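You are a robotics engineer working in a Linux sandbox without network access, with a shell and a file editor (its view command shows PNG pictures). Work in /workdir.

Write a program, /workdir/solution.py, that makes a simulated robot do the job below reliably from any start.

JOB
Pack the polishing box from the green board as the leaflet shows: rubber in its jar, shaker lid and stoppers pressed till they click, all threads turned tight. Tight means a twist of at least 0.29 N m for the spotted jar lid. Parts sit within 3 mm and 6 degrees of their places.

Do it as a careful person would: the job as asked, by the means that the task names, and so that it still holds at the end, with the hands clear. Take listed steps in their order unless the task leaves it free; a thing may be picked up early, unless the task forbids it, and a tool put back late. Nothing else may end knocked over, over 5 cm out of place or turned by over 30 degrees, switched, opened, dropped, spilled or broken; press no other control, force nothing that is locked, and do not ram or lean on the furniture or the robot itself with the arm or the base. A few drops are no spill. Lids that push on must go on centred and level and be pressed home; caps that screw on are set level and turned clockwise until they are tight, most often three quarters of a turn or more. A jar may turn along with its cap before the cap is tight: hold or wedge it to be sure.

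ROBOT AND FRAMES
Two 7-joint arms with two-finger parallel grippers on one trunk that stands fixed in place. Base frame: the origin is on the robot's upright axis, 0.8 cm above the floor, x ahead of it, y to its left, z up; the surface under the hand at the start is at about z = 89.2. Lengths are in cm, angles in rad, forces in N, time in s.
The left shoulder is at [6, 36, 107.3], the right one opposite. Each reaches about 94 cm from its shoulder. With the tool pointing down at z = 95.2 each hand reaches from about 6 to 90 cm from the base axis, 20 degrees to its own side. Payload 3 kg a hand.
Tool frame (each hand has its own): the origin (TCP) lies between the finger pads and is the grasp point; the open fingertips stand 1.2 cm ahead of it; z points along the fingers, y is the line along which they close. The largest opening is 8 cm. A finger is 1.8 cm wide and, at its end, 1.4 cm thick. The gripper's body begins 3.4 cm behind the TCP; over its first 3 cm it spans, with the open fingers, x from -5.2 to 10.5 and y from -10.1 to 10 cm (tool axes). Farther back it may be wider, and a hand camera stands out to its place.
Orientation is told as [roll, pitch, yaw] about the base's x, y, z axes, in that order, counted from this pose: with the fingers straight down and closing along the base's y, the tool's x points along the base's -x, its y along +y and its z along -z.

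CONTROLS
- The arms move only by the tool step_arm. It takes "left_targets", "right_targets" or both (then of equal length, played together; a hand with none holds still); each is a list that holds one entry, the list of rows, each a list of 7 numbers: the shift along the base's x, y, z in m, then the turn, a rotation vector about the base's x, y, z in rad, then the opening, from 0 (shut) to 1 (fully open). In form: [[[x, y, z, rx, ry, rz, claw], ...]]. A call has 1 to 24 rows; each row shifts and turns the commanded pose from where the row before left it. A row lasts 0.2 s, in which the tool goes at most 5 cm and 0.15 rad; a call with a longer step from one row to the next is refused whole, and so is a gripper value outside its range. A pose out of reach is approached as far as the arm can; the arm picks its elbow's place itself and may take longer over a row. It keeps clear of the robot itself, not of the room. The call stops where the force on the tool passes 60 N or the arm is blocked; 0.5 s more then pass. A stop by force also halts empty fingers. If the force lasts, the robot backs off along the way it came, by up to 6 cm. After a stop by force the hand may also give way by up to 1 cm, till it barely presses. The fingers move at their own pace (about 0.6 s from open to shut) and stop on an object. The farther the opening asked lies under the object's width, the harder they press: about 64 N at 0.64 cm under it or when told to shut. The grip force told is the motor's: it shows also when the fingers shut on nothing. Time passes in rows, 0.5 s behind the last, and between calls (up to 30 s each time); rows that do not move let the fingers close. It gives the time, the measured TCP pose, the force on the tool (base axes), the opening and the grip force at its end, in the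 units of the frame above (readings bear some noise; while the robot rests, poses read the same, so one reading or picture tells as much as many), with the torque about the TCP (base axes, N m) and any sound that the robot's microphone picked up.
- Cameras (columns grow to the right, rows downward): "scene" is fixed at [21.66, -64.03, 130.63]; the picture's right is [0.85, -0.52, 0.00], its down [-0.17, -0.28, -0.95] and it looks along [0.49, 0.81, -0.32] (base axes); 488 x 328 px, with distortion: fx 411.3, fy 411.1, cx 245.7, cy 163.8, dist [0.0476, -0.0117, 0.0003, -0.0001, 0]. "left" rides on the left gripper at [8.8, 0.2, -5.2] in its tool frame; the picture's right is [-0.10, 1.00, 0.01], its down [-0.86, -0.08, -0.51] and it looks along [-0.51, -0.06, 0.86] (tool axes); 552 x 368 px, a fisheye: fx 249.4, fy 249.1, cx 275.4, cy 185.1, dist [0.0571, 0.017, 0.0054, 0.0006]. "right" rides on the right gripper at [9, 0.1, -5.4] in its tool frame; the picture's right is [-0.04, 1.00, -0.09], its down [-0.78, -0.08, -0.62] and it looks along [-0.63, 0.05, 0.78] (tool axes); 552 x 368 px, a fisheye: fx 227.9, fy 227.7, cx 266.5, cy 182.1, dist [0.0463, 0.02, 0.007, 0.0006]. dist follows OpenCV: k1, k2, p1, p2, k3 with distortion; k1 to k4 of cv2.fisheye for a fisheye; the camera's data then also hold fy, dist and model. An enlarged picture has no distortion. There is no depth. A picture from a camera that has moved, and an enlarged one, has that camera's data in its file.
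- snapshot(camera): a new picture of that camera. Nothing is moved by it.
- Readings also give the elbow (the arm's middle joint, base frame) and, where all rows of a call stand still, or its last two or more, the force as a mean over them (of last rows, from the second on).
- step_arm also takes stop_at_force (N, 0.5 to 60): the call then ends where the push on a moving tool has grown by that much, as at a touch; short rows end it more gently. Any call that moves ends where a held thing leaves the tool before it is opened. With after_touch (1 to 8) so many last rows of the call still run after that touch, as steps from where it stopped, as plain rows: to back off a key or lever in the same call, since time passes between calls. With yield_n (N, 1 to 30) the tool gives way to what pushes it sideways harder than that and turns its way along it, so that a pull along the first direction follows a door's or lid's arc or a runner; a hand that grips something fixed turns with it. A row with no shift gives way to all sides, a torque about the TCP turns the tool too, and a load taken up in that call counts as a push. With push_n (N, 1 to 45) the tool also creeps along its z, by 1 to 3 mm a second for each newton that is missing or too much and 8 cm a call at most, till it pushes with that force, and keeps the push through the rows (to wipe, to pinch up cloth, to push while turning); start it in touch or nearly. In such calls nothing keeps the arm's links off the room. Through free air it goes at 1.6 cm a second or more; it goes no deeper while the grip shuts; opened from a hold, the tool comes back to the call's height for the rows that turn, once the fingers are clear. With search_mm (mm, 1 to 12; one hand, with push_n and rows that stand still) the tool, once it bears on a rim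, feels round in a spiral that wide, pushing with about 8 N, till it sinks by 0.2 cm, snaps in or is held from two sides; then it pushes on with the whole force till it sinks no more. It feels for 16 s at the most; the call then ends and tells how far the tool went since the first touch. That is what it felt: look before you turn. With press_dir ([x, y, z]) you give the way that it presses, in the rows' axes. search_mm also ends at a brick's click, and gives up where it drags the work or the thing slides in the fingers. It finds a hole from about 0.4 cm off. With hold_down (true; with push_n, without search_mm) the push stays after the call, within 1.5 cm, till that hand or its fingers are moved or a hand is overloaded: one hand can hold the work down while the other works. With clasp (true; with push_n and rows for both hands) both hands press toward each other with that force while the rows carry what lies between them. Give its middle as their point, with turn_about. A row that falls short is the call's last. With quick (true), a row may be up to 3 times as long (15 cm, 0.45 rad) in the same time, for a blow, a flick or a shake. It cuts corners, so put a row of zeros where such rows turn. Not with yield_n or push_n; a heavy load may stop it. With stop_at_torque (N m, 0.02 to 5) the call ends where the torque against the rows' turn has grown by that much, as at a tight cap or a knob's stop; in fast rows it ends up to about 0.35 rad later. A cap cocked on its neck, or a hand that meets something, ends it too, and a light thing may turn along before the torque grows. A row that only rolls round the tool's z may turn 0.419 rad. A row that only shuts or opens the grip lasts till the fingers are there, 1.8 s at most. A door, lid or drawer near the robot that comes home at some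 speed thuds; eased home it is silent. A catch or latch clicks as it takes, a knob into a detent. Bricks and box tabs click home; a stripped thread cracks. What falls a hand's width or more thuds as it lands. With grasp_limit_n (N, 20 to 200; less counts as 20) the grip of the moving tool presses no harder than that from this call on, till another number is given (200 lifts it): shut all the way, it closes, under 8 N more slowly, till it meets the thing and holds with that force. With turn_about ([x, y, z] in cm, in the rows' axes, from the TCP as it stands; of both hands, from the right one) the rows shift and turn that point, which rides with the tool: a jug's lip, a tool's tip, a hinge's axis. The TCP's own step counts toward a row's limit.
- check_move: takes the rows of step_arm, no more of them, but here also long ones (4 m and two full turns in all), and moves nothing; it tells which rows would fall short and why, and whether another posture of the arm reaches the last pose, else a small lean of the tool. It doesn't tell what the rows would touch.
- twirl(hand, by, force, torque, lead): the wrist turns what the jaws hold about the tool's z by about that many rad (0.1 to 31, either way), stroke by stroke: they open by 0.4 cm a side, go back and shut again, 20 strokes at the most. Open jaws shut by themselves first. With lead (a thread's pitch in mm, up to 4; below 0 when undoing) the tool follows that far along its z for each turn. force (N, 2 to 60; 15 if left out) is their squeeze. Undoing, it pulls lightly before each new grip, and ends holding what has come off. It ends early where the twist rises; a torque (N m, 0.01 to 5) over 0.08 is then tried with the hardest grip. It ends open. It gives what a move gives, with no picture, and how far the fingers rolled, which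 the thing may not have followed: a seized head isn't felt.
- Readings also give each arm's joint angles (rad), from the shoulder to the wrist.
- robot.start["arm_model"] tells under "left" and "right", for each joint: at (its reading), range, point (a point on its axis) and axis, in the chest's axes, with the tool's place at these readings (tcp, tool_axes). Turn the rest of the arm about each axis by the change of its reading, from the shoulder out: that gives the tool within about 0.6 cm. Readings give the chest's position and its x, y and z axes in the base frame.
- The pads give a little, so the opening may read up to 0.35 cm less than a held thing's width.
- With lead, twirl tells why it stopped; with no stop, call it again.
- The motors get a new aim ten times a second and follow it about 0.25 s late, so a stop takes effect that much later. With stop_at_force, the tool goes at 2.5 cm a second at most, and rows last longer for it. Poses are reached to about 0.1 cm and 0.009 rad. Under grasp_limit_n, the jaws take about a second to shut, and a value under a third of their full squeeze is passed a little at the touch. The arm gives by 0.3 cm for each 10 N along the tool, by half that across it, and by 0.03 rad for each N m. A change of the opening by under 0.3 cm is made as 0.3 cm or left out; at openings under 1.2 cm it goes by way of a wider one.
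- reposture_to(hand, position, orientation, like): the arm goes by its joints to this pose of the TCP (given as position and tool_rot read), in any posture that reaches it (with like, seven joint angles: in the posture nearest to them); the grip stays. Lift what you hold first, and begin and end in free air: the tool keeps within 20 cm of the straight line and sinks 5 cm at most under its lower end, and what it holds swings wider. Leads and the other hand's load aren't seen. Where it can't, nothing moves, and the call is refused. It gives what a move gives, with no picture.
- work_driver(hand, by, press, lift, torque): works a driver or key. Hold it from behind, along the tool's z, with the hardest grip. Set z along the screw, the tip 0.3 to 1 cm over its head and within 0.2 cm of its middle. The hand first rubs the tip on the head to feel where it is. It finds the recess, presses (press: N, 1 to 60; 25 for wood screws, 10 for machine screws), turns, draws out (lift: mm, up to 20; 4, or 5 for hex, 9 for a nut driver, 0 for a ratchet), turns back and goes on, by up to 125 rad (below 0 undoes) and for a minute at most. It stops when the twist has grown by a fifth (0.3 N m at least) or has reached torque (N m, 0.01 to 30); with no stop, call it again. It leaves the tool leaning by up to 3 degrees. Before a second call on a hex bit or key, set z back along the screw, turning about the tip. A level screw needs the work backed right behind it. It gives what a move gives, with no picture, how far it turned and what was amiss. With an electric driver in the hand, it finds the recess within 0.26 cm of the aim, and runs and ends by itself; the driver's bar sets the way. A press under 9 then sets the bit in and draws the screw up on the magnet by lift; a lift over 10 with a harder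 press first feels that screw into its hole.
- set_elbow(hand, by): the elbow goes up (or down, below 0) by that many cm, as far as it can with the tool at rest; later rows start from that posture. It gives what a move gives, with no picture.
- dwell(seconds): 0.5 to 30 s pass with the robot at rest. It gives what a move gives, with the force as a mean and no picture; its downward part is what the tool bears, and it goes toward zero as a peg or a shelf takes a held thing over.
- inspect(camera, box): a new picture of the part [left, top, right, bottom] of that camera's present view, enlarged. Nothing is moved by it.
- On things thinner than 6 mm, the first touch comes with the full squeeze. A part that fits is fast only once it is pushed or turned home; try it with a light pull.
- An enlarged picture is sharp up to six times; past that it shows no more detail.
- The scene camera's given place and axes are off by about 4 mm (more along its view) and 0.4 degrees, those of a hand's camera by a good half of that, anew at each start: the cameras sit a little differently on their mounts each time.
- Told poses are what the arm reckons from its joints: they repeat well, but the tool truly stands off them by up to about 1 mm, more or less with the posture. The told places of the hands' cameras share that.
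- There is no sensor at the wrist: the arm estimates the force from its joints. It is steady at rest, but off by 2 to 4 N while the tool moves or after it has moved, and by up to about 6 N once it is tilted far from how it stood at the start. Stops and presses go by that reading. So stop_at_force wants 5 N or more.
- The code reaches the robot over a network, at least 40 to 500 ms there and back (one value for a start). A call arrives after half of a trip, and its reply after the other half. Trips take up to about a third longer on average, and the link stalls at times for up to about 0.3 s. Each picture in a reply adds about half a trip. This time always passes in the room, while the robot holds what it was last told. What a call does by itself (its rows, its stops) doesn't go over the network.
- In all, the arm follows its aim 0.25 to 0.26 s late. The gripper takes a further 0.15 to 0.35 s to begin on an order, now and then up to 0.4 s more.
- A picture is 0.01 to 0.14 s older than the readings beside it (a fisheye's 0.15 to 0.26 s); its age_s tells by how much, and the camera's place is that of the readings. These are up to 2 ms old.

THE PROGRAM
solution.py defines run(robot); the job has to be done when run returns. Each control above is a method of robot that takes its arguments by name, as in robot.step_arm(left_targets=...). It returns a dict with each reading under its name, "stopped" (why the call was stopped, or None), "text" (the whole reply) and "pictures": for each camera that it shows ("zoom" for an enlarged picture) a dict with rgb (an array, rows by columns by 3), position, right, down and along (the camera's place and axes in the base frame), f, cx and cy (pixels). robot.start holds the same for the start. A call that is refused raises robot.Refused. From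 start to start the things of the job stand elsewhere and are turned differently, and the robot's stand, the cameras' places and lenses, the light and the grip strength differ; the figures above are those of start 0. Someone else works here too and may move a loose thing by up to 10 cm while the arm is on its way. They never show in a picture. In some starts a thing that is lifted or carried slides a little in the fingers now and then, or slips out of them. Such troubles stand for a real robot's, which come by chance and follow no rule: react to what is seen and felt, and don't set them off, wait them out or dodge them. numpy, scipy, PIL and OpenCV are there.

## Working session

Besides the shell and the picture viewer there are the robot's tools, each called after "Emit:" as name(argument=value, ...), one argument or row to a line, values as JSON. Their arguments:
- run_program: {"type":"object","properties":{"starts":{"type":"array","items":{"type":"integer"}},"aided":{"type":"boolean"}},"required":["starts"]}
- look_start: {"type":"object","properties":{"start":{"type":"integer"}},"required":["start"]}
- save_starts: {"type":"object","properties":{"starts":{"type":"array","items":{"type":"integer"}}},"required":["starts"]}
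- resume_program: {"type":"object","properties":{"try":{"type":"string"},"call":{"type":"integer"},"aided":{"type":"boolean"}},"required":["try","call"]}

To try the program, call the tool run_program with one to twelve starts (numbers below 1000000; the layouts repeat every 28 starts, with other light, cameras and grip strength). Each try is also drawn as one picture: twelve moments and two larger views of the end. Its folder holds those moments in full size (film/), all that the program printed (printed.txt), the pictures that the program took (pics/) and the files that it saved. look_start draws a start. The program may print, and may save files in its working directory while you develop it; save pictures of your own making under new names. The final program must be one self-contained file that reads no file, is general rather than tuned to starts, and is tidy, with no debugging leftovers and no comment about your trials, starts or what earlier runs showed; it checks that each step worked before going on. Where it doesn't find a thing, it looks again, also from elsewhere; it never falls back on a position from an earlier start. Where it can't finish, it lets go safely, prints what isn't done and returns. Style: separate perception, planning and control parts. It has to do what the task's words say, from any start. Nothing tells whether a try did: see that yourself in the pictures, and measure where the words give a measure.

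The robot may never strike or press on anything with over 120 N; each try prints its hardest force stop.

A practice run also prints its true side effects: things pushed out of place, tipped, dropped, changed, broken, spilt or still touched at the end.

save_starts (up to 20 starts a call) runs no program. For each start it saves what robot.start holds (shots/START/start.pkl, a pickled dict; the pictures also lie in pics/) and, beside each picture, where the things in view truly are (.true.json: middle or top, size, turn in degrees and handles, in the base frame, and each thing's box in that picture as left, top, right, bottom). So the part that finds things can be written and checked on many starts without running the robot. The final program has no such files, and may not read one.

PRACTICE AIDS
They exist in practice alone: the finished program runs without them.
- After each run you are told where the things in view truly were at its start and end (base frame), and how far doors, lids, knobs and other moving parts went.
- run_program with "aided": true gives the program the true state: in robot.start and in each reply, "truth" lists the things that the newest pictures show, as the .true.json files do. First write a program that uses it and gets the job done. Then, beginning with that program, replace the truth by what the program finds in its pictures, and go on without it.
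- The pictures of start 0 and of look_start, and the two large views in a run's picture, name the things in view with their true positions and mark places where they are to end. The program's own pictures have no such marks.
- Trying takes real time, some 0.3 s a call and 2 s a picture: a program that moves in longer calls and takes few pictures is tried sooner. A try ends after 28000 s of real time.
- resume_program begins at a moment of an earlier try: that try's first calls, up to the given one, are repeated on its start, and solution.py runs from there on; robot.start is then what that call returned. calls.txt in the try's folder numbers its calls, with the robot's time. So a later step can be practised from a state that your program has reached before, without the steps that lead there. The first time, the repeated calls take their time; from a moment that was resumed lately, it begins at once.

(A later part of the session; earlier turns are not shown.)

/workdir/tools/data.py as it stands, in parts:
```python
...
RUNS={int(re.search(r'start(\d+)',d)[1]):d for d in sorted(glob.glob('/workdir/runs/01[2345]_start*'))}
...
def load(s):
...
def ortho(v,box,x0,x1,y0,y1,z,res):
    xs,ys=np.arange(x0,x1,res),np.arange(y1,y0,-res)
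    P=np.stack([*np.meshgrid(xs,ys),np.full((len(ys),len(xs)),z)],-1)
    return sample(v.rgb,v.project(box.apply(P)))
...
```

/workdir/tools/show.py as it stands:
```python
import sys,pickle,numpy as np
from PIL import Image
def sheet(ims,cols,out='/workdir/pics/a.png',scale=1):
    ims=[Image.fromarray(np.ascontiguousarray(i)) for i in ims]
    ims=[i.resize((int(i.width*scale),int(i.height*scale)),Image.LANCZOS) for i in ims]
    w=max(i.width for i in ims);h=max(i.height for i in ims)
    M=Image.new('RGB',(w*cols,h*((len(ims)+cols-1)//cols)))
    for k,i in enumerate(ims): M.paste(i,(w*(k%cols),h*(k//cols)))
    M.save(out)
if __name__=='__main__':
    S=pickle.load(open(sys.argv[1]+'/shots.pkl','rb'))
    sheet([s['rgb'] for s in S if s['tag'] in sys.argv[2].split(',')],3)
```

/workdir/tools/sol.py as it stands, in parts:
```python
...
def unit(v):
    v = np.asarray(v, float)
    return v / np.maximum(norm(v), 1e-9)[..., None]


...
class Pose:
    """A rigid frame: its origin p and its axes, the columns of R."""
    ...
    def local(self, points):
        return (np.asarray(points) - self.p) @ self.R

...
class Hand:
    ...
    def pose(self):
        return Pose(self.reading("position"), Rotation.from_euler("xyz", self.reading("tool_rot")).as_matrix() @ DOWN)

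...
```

View /workdir/pics/a.png

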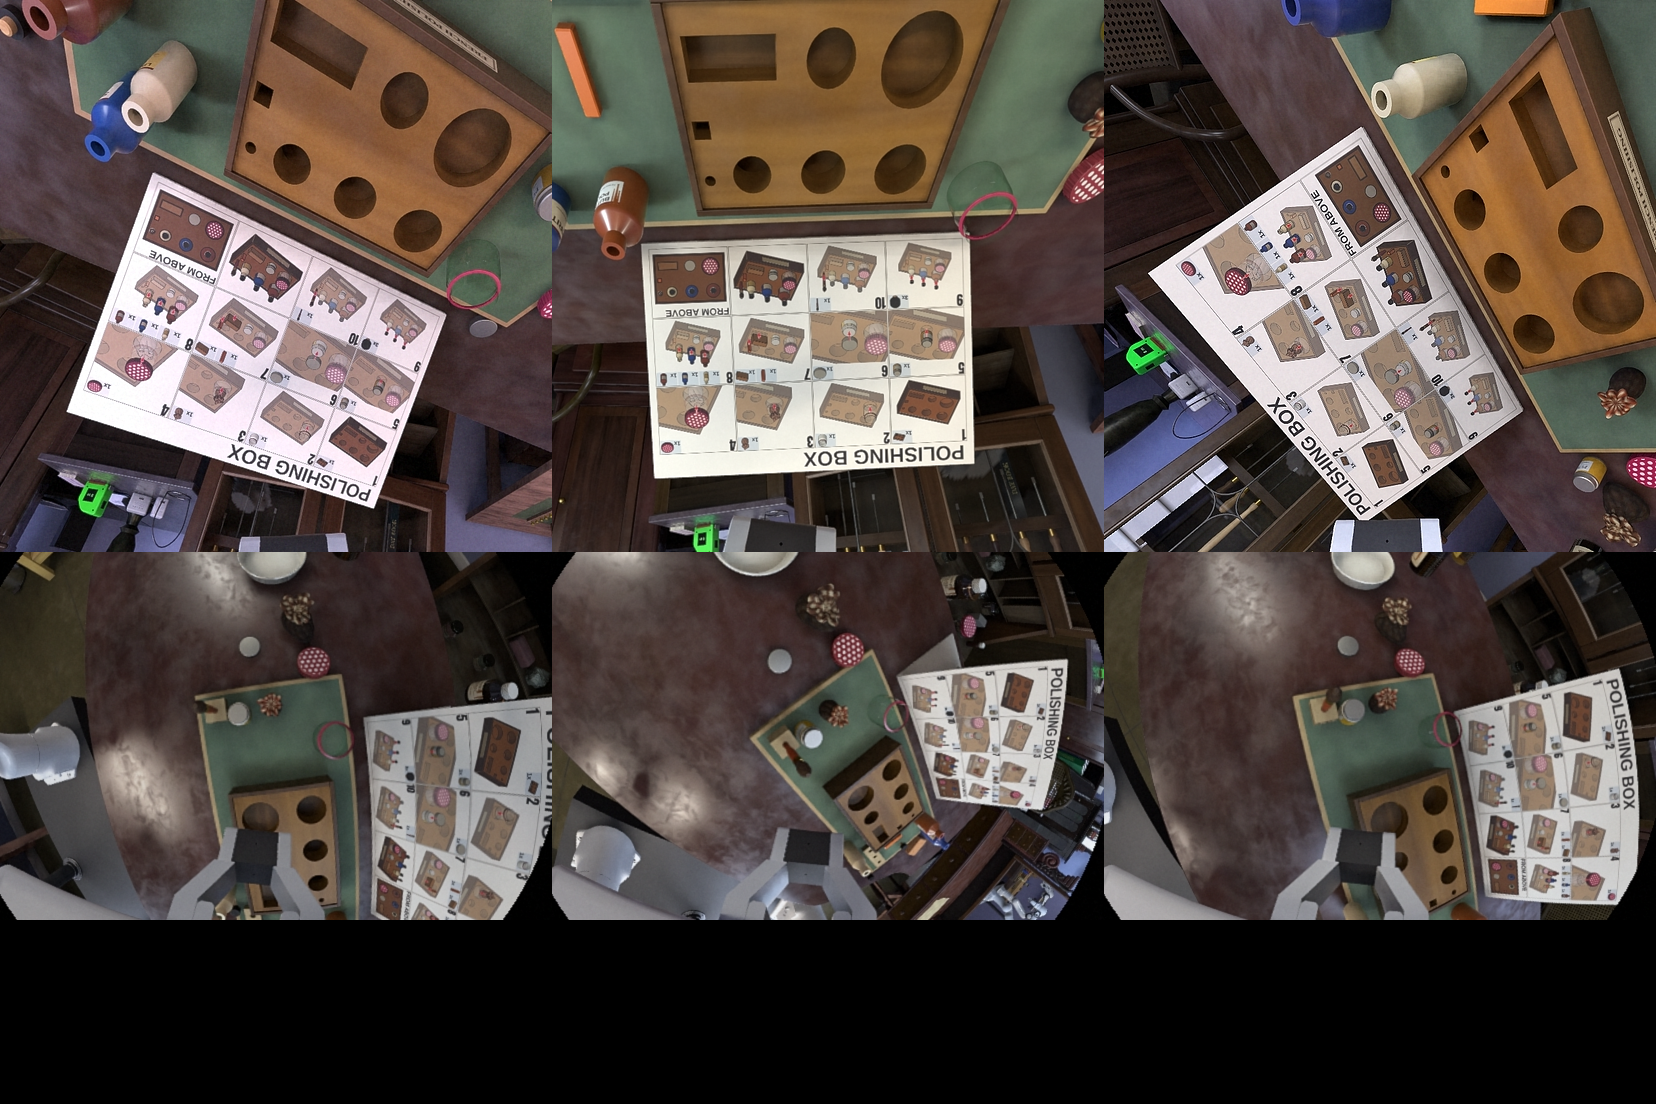

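```bash
cd /workdir && python3 - <<'E'
import sys; sys.path.insert(0,'tools')
from data import *
V,box,T=load(17); v=[v for v in V if v.tag=='leaflet'][0]
def un(u,z):
    d=v.pose.R@np.r_[(np.array(u)-v.centre)/v.focal,1]; return box.local(v.pose.p+d*(box.p[2]+z-v.pose.p[2])/d[2]).round(2)
print(un((102,478),25.3),un((422,463),25.3),un((90,243),-1.0),un((416,231),-1.0))
A=[]
for s in RUNS:
    V,box,T=load(s); v=[v for v in V if v.tag=='leaflet'][0]
    up=unit([0,18.4,26.3]); F=box*Pose([0,16,-1],np.c_[X,up,np.cross(X,up)])
    o=ortho(v,F,-23,23,-2,34,0,.06).astype(float); A.append(o/np.median(o[100:500,100:660],(0,1))*170)
A=np.array(A); m=np.median(A,0)
b=lambda i:cv2.GaussianBlur(i,(0,0),6)
print([round(abs(b(a)-b(m))[110:520,60:700].mean(),1) for a in A])
sheet([m.clip(0,255).astype(np.uint8),(np.std([b(a) for a in A],0)*5).clip(0,255).astype(np.uint8)],2)
E
```

```text
[21.06 31.11 25.3 ] [-21.13  31.23  25.3 ] [20.95 16.25 -1.  ] [-21.04  16.17  -1.  ]
[np.float64(4.2), np.float64(9.6), np.float64(4.6), np.float64(9.0), np.float64(7.6), np.float64(4.0), np.float64(3.3), np.float64(6.8), np.float64(3.1), np.float64(6.4), np.float64(26.8), np.float64(5.2), np.float64(8.2), np.float64(17.2), np.float64(7.4), np.float64(5.0), np.float64(6.9), np.float64(5.4), np.float64(7.1), np.float64(7.2), np.float64(5.7), np.float64(6.1)]
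```

View /workdir/pics/a.png

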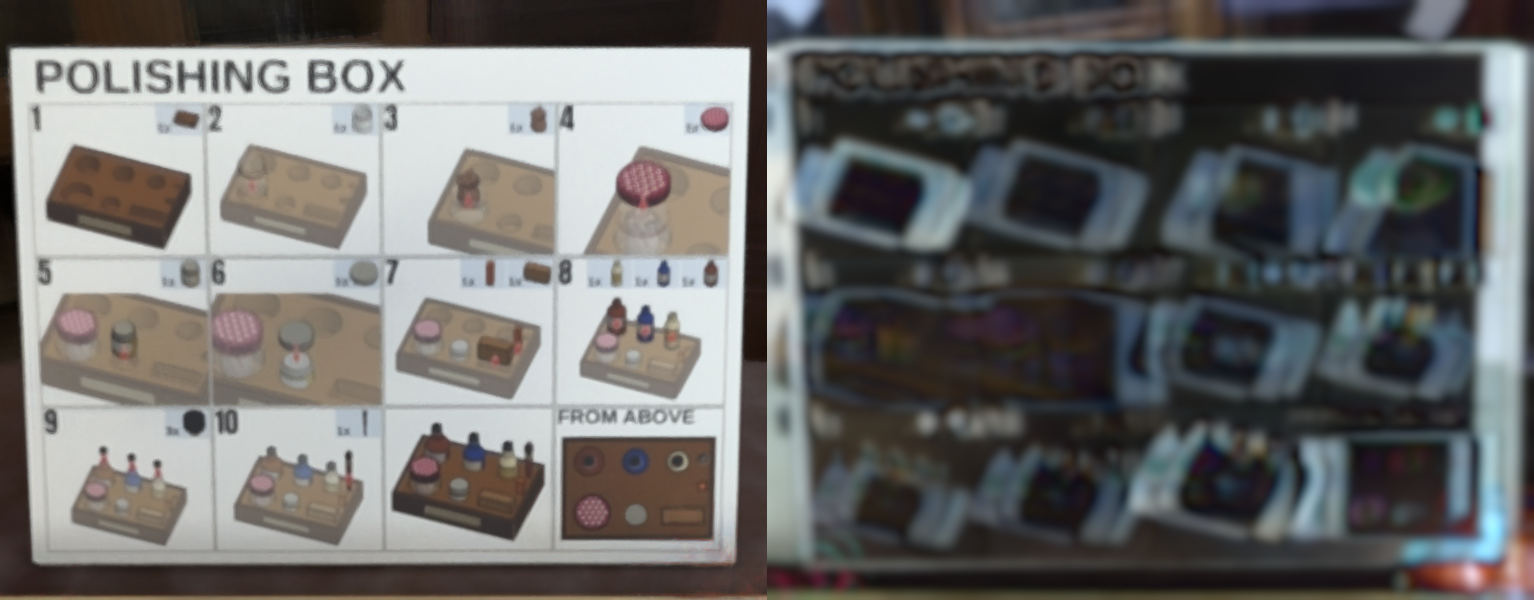

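```bash
cd /workdir && python3 - <<'E'
import sys; sys.path.insert(0,'tools')
from data import *
A=[]
for s in RUNS:
    V,box,T=load(s); v=[v for v in V if v.tag=='leaflet'][0]
    up=unit([0,15,26.3]); F=box*Pose([0,16.2,-1],np.c_[X,up,np.cross(X,up)])
    o=ortho(v,F,-27,27,-2,32,0,.1).astype(np.float32); A.append(o/np.median(o[80:300,100:440],(0,1))*170)
m=np.median(A,0); R=[]
for s,a in zip(RUNS,A):
    c=cv2.matchTemplate(a,m[30:300,70:470],cv2.TM_CCOEFF_NORMED); y,x=np.unravel_index(c.argmax(),c.shape); R.append((s,int(x-70),int(y-30),round(float(c.max()),2)))
print(R)
sheet([A[i].clip(0,255).astype(np.uint8) for i in np.argsort([r[3] for r in R])[:3]],3)
E
```

```text
[(12, 0, 1, 0.97), (4, 4, 0, 0.94), (1, 0, 0, 0.98), (10, 0, 0, 0.98), (14, 0, 2, 0.98), (16, 1, 0, 0.98), (18, 0, 0, 0.99), (2, 0, -1, 0.99), (21, 0, 0, 0.99), (26, 0, -1, 0.98), (28, -20, 0, 0.99), (3, 0, -1, 0.99), (7, -1, -1, 0.91), (9, 9, 0, 0.93), (11, 1, 0, 0.97), (13, 0, 1, 0.98), (15, -1, 0, 0.99), (17, 0, 0, 0.99), (19, 1, 0, 0.97), (5, 2, 1, 0.95), (6, -1, 0, 0.98), (8, -1, 0, 0.99)]
```

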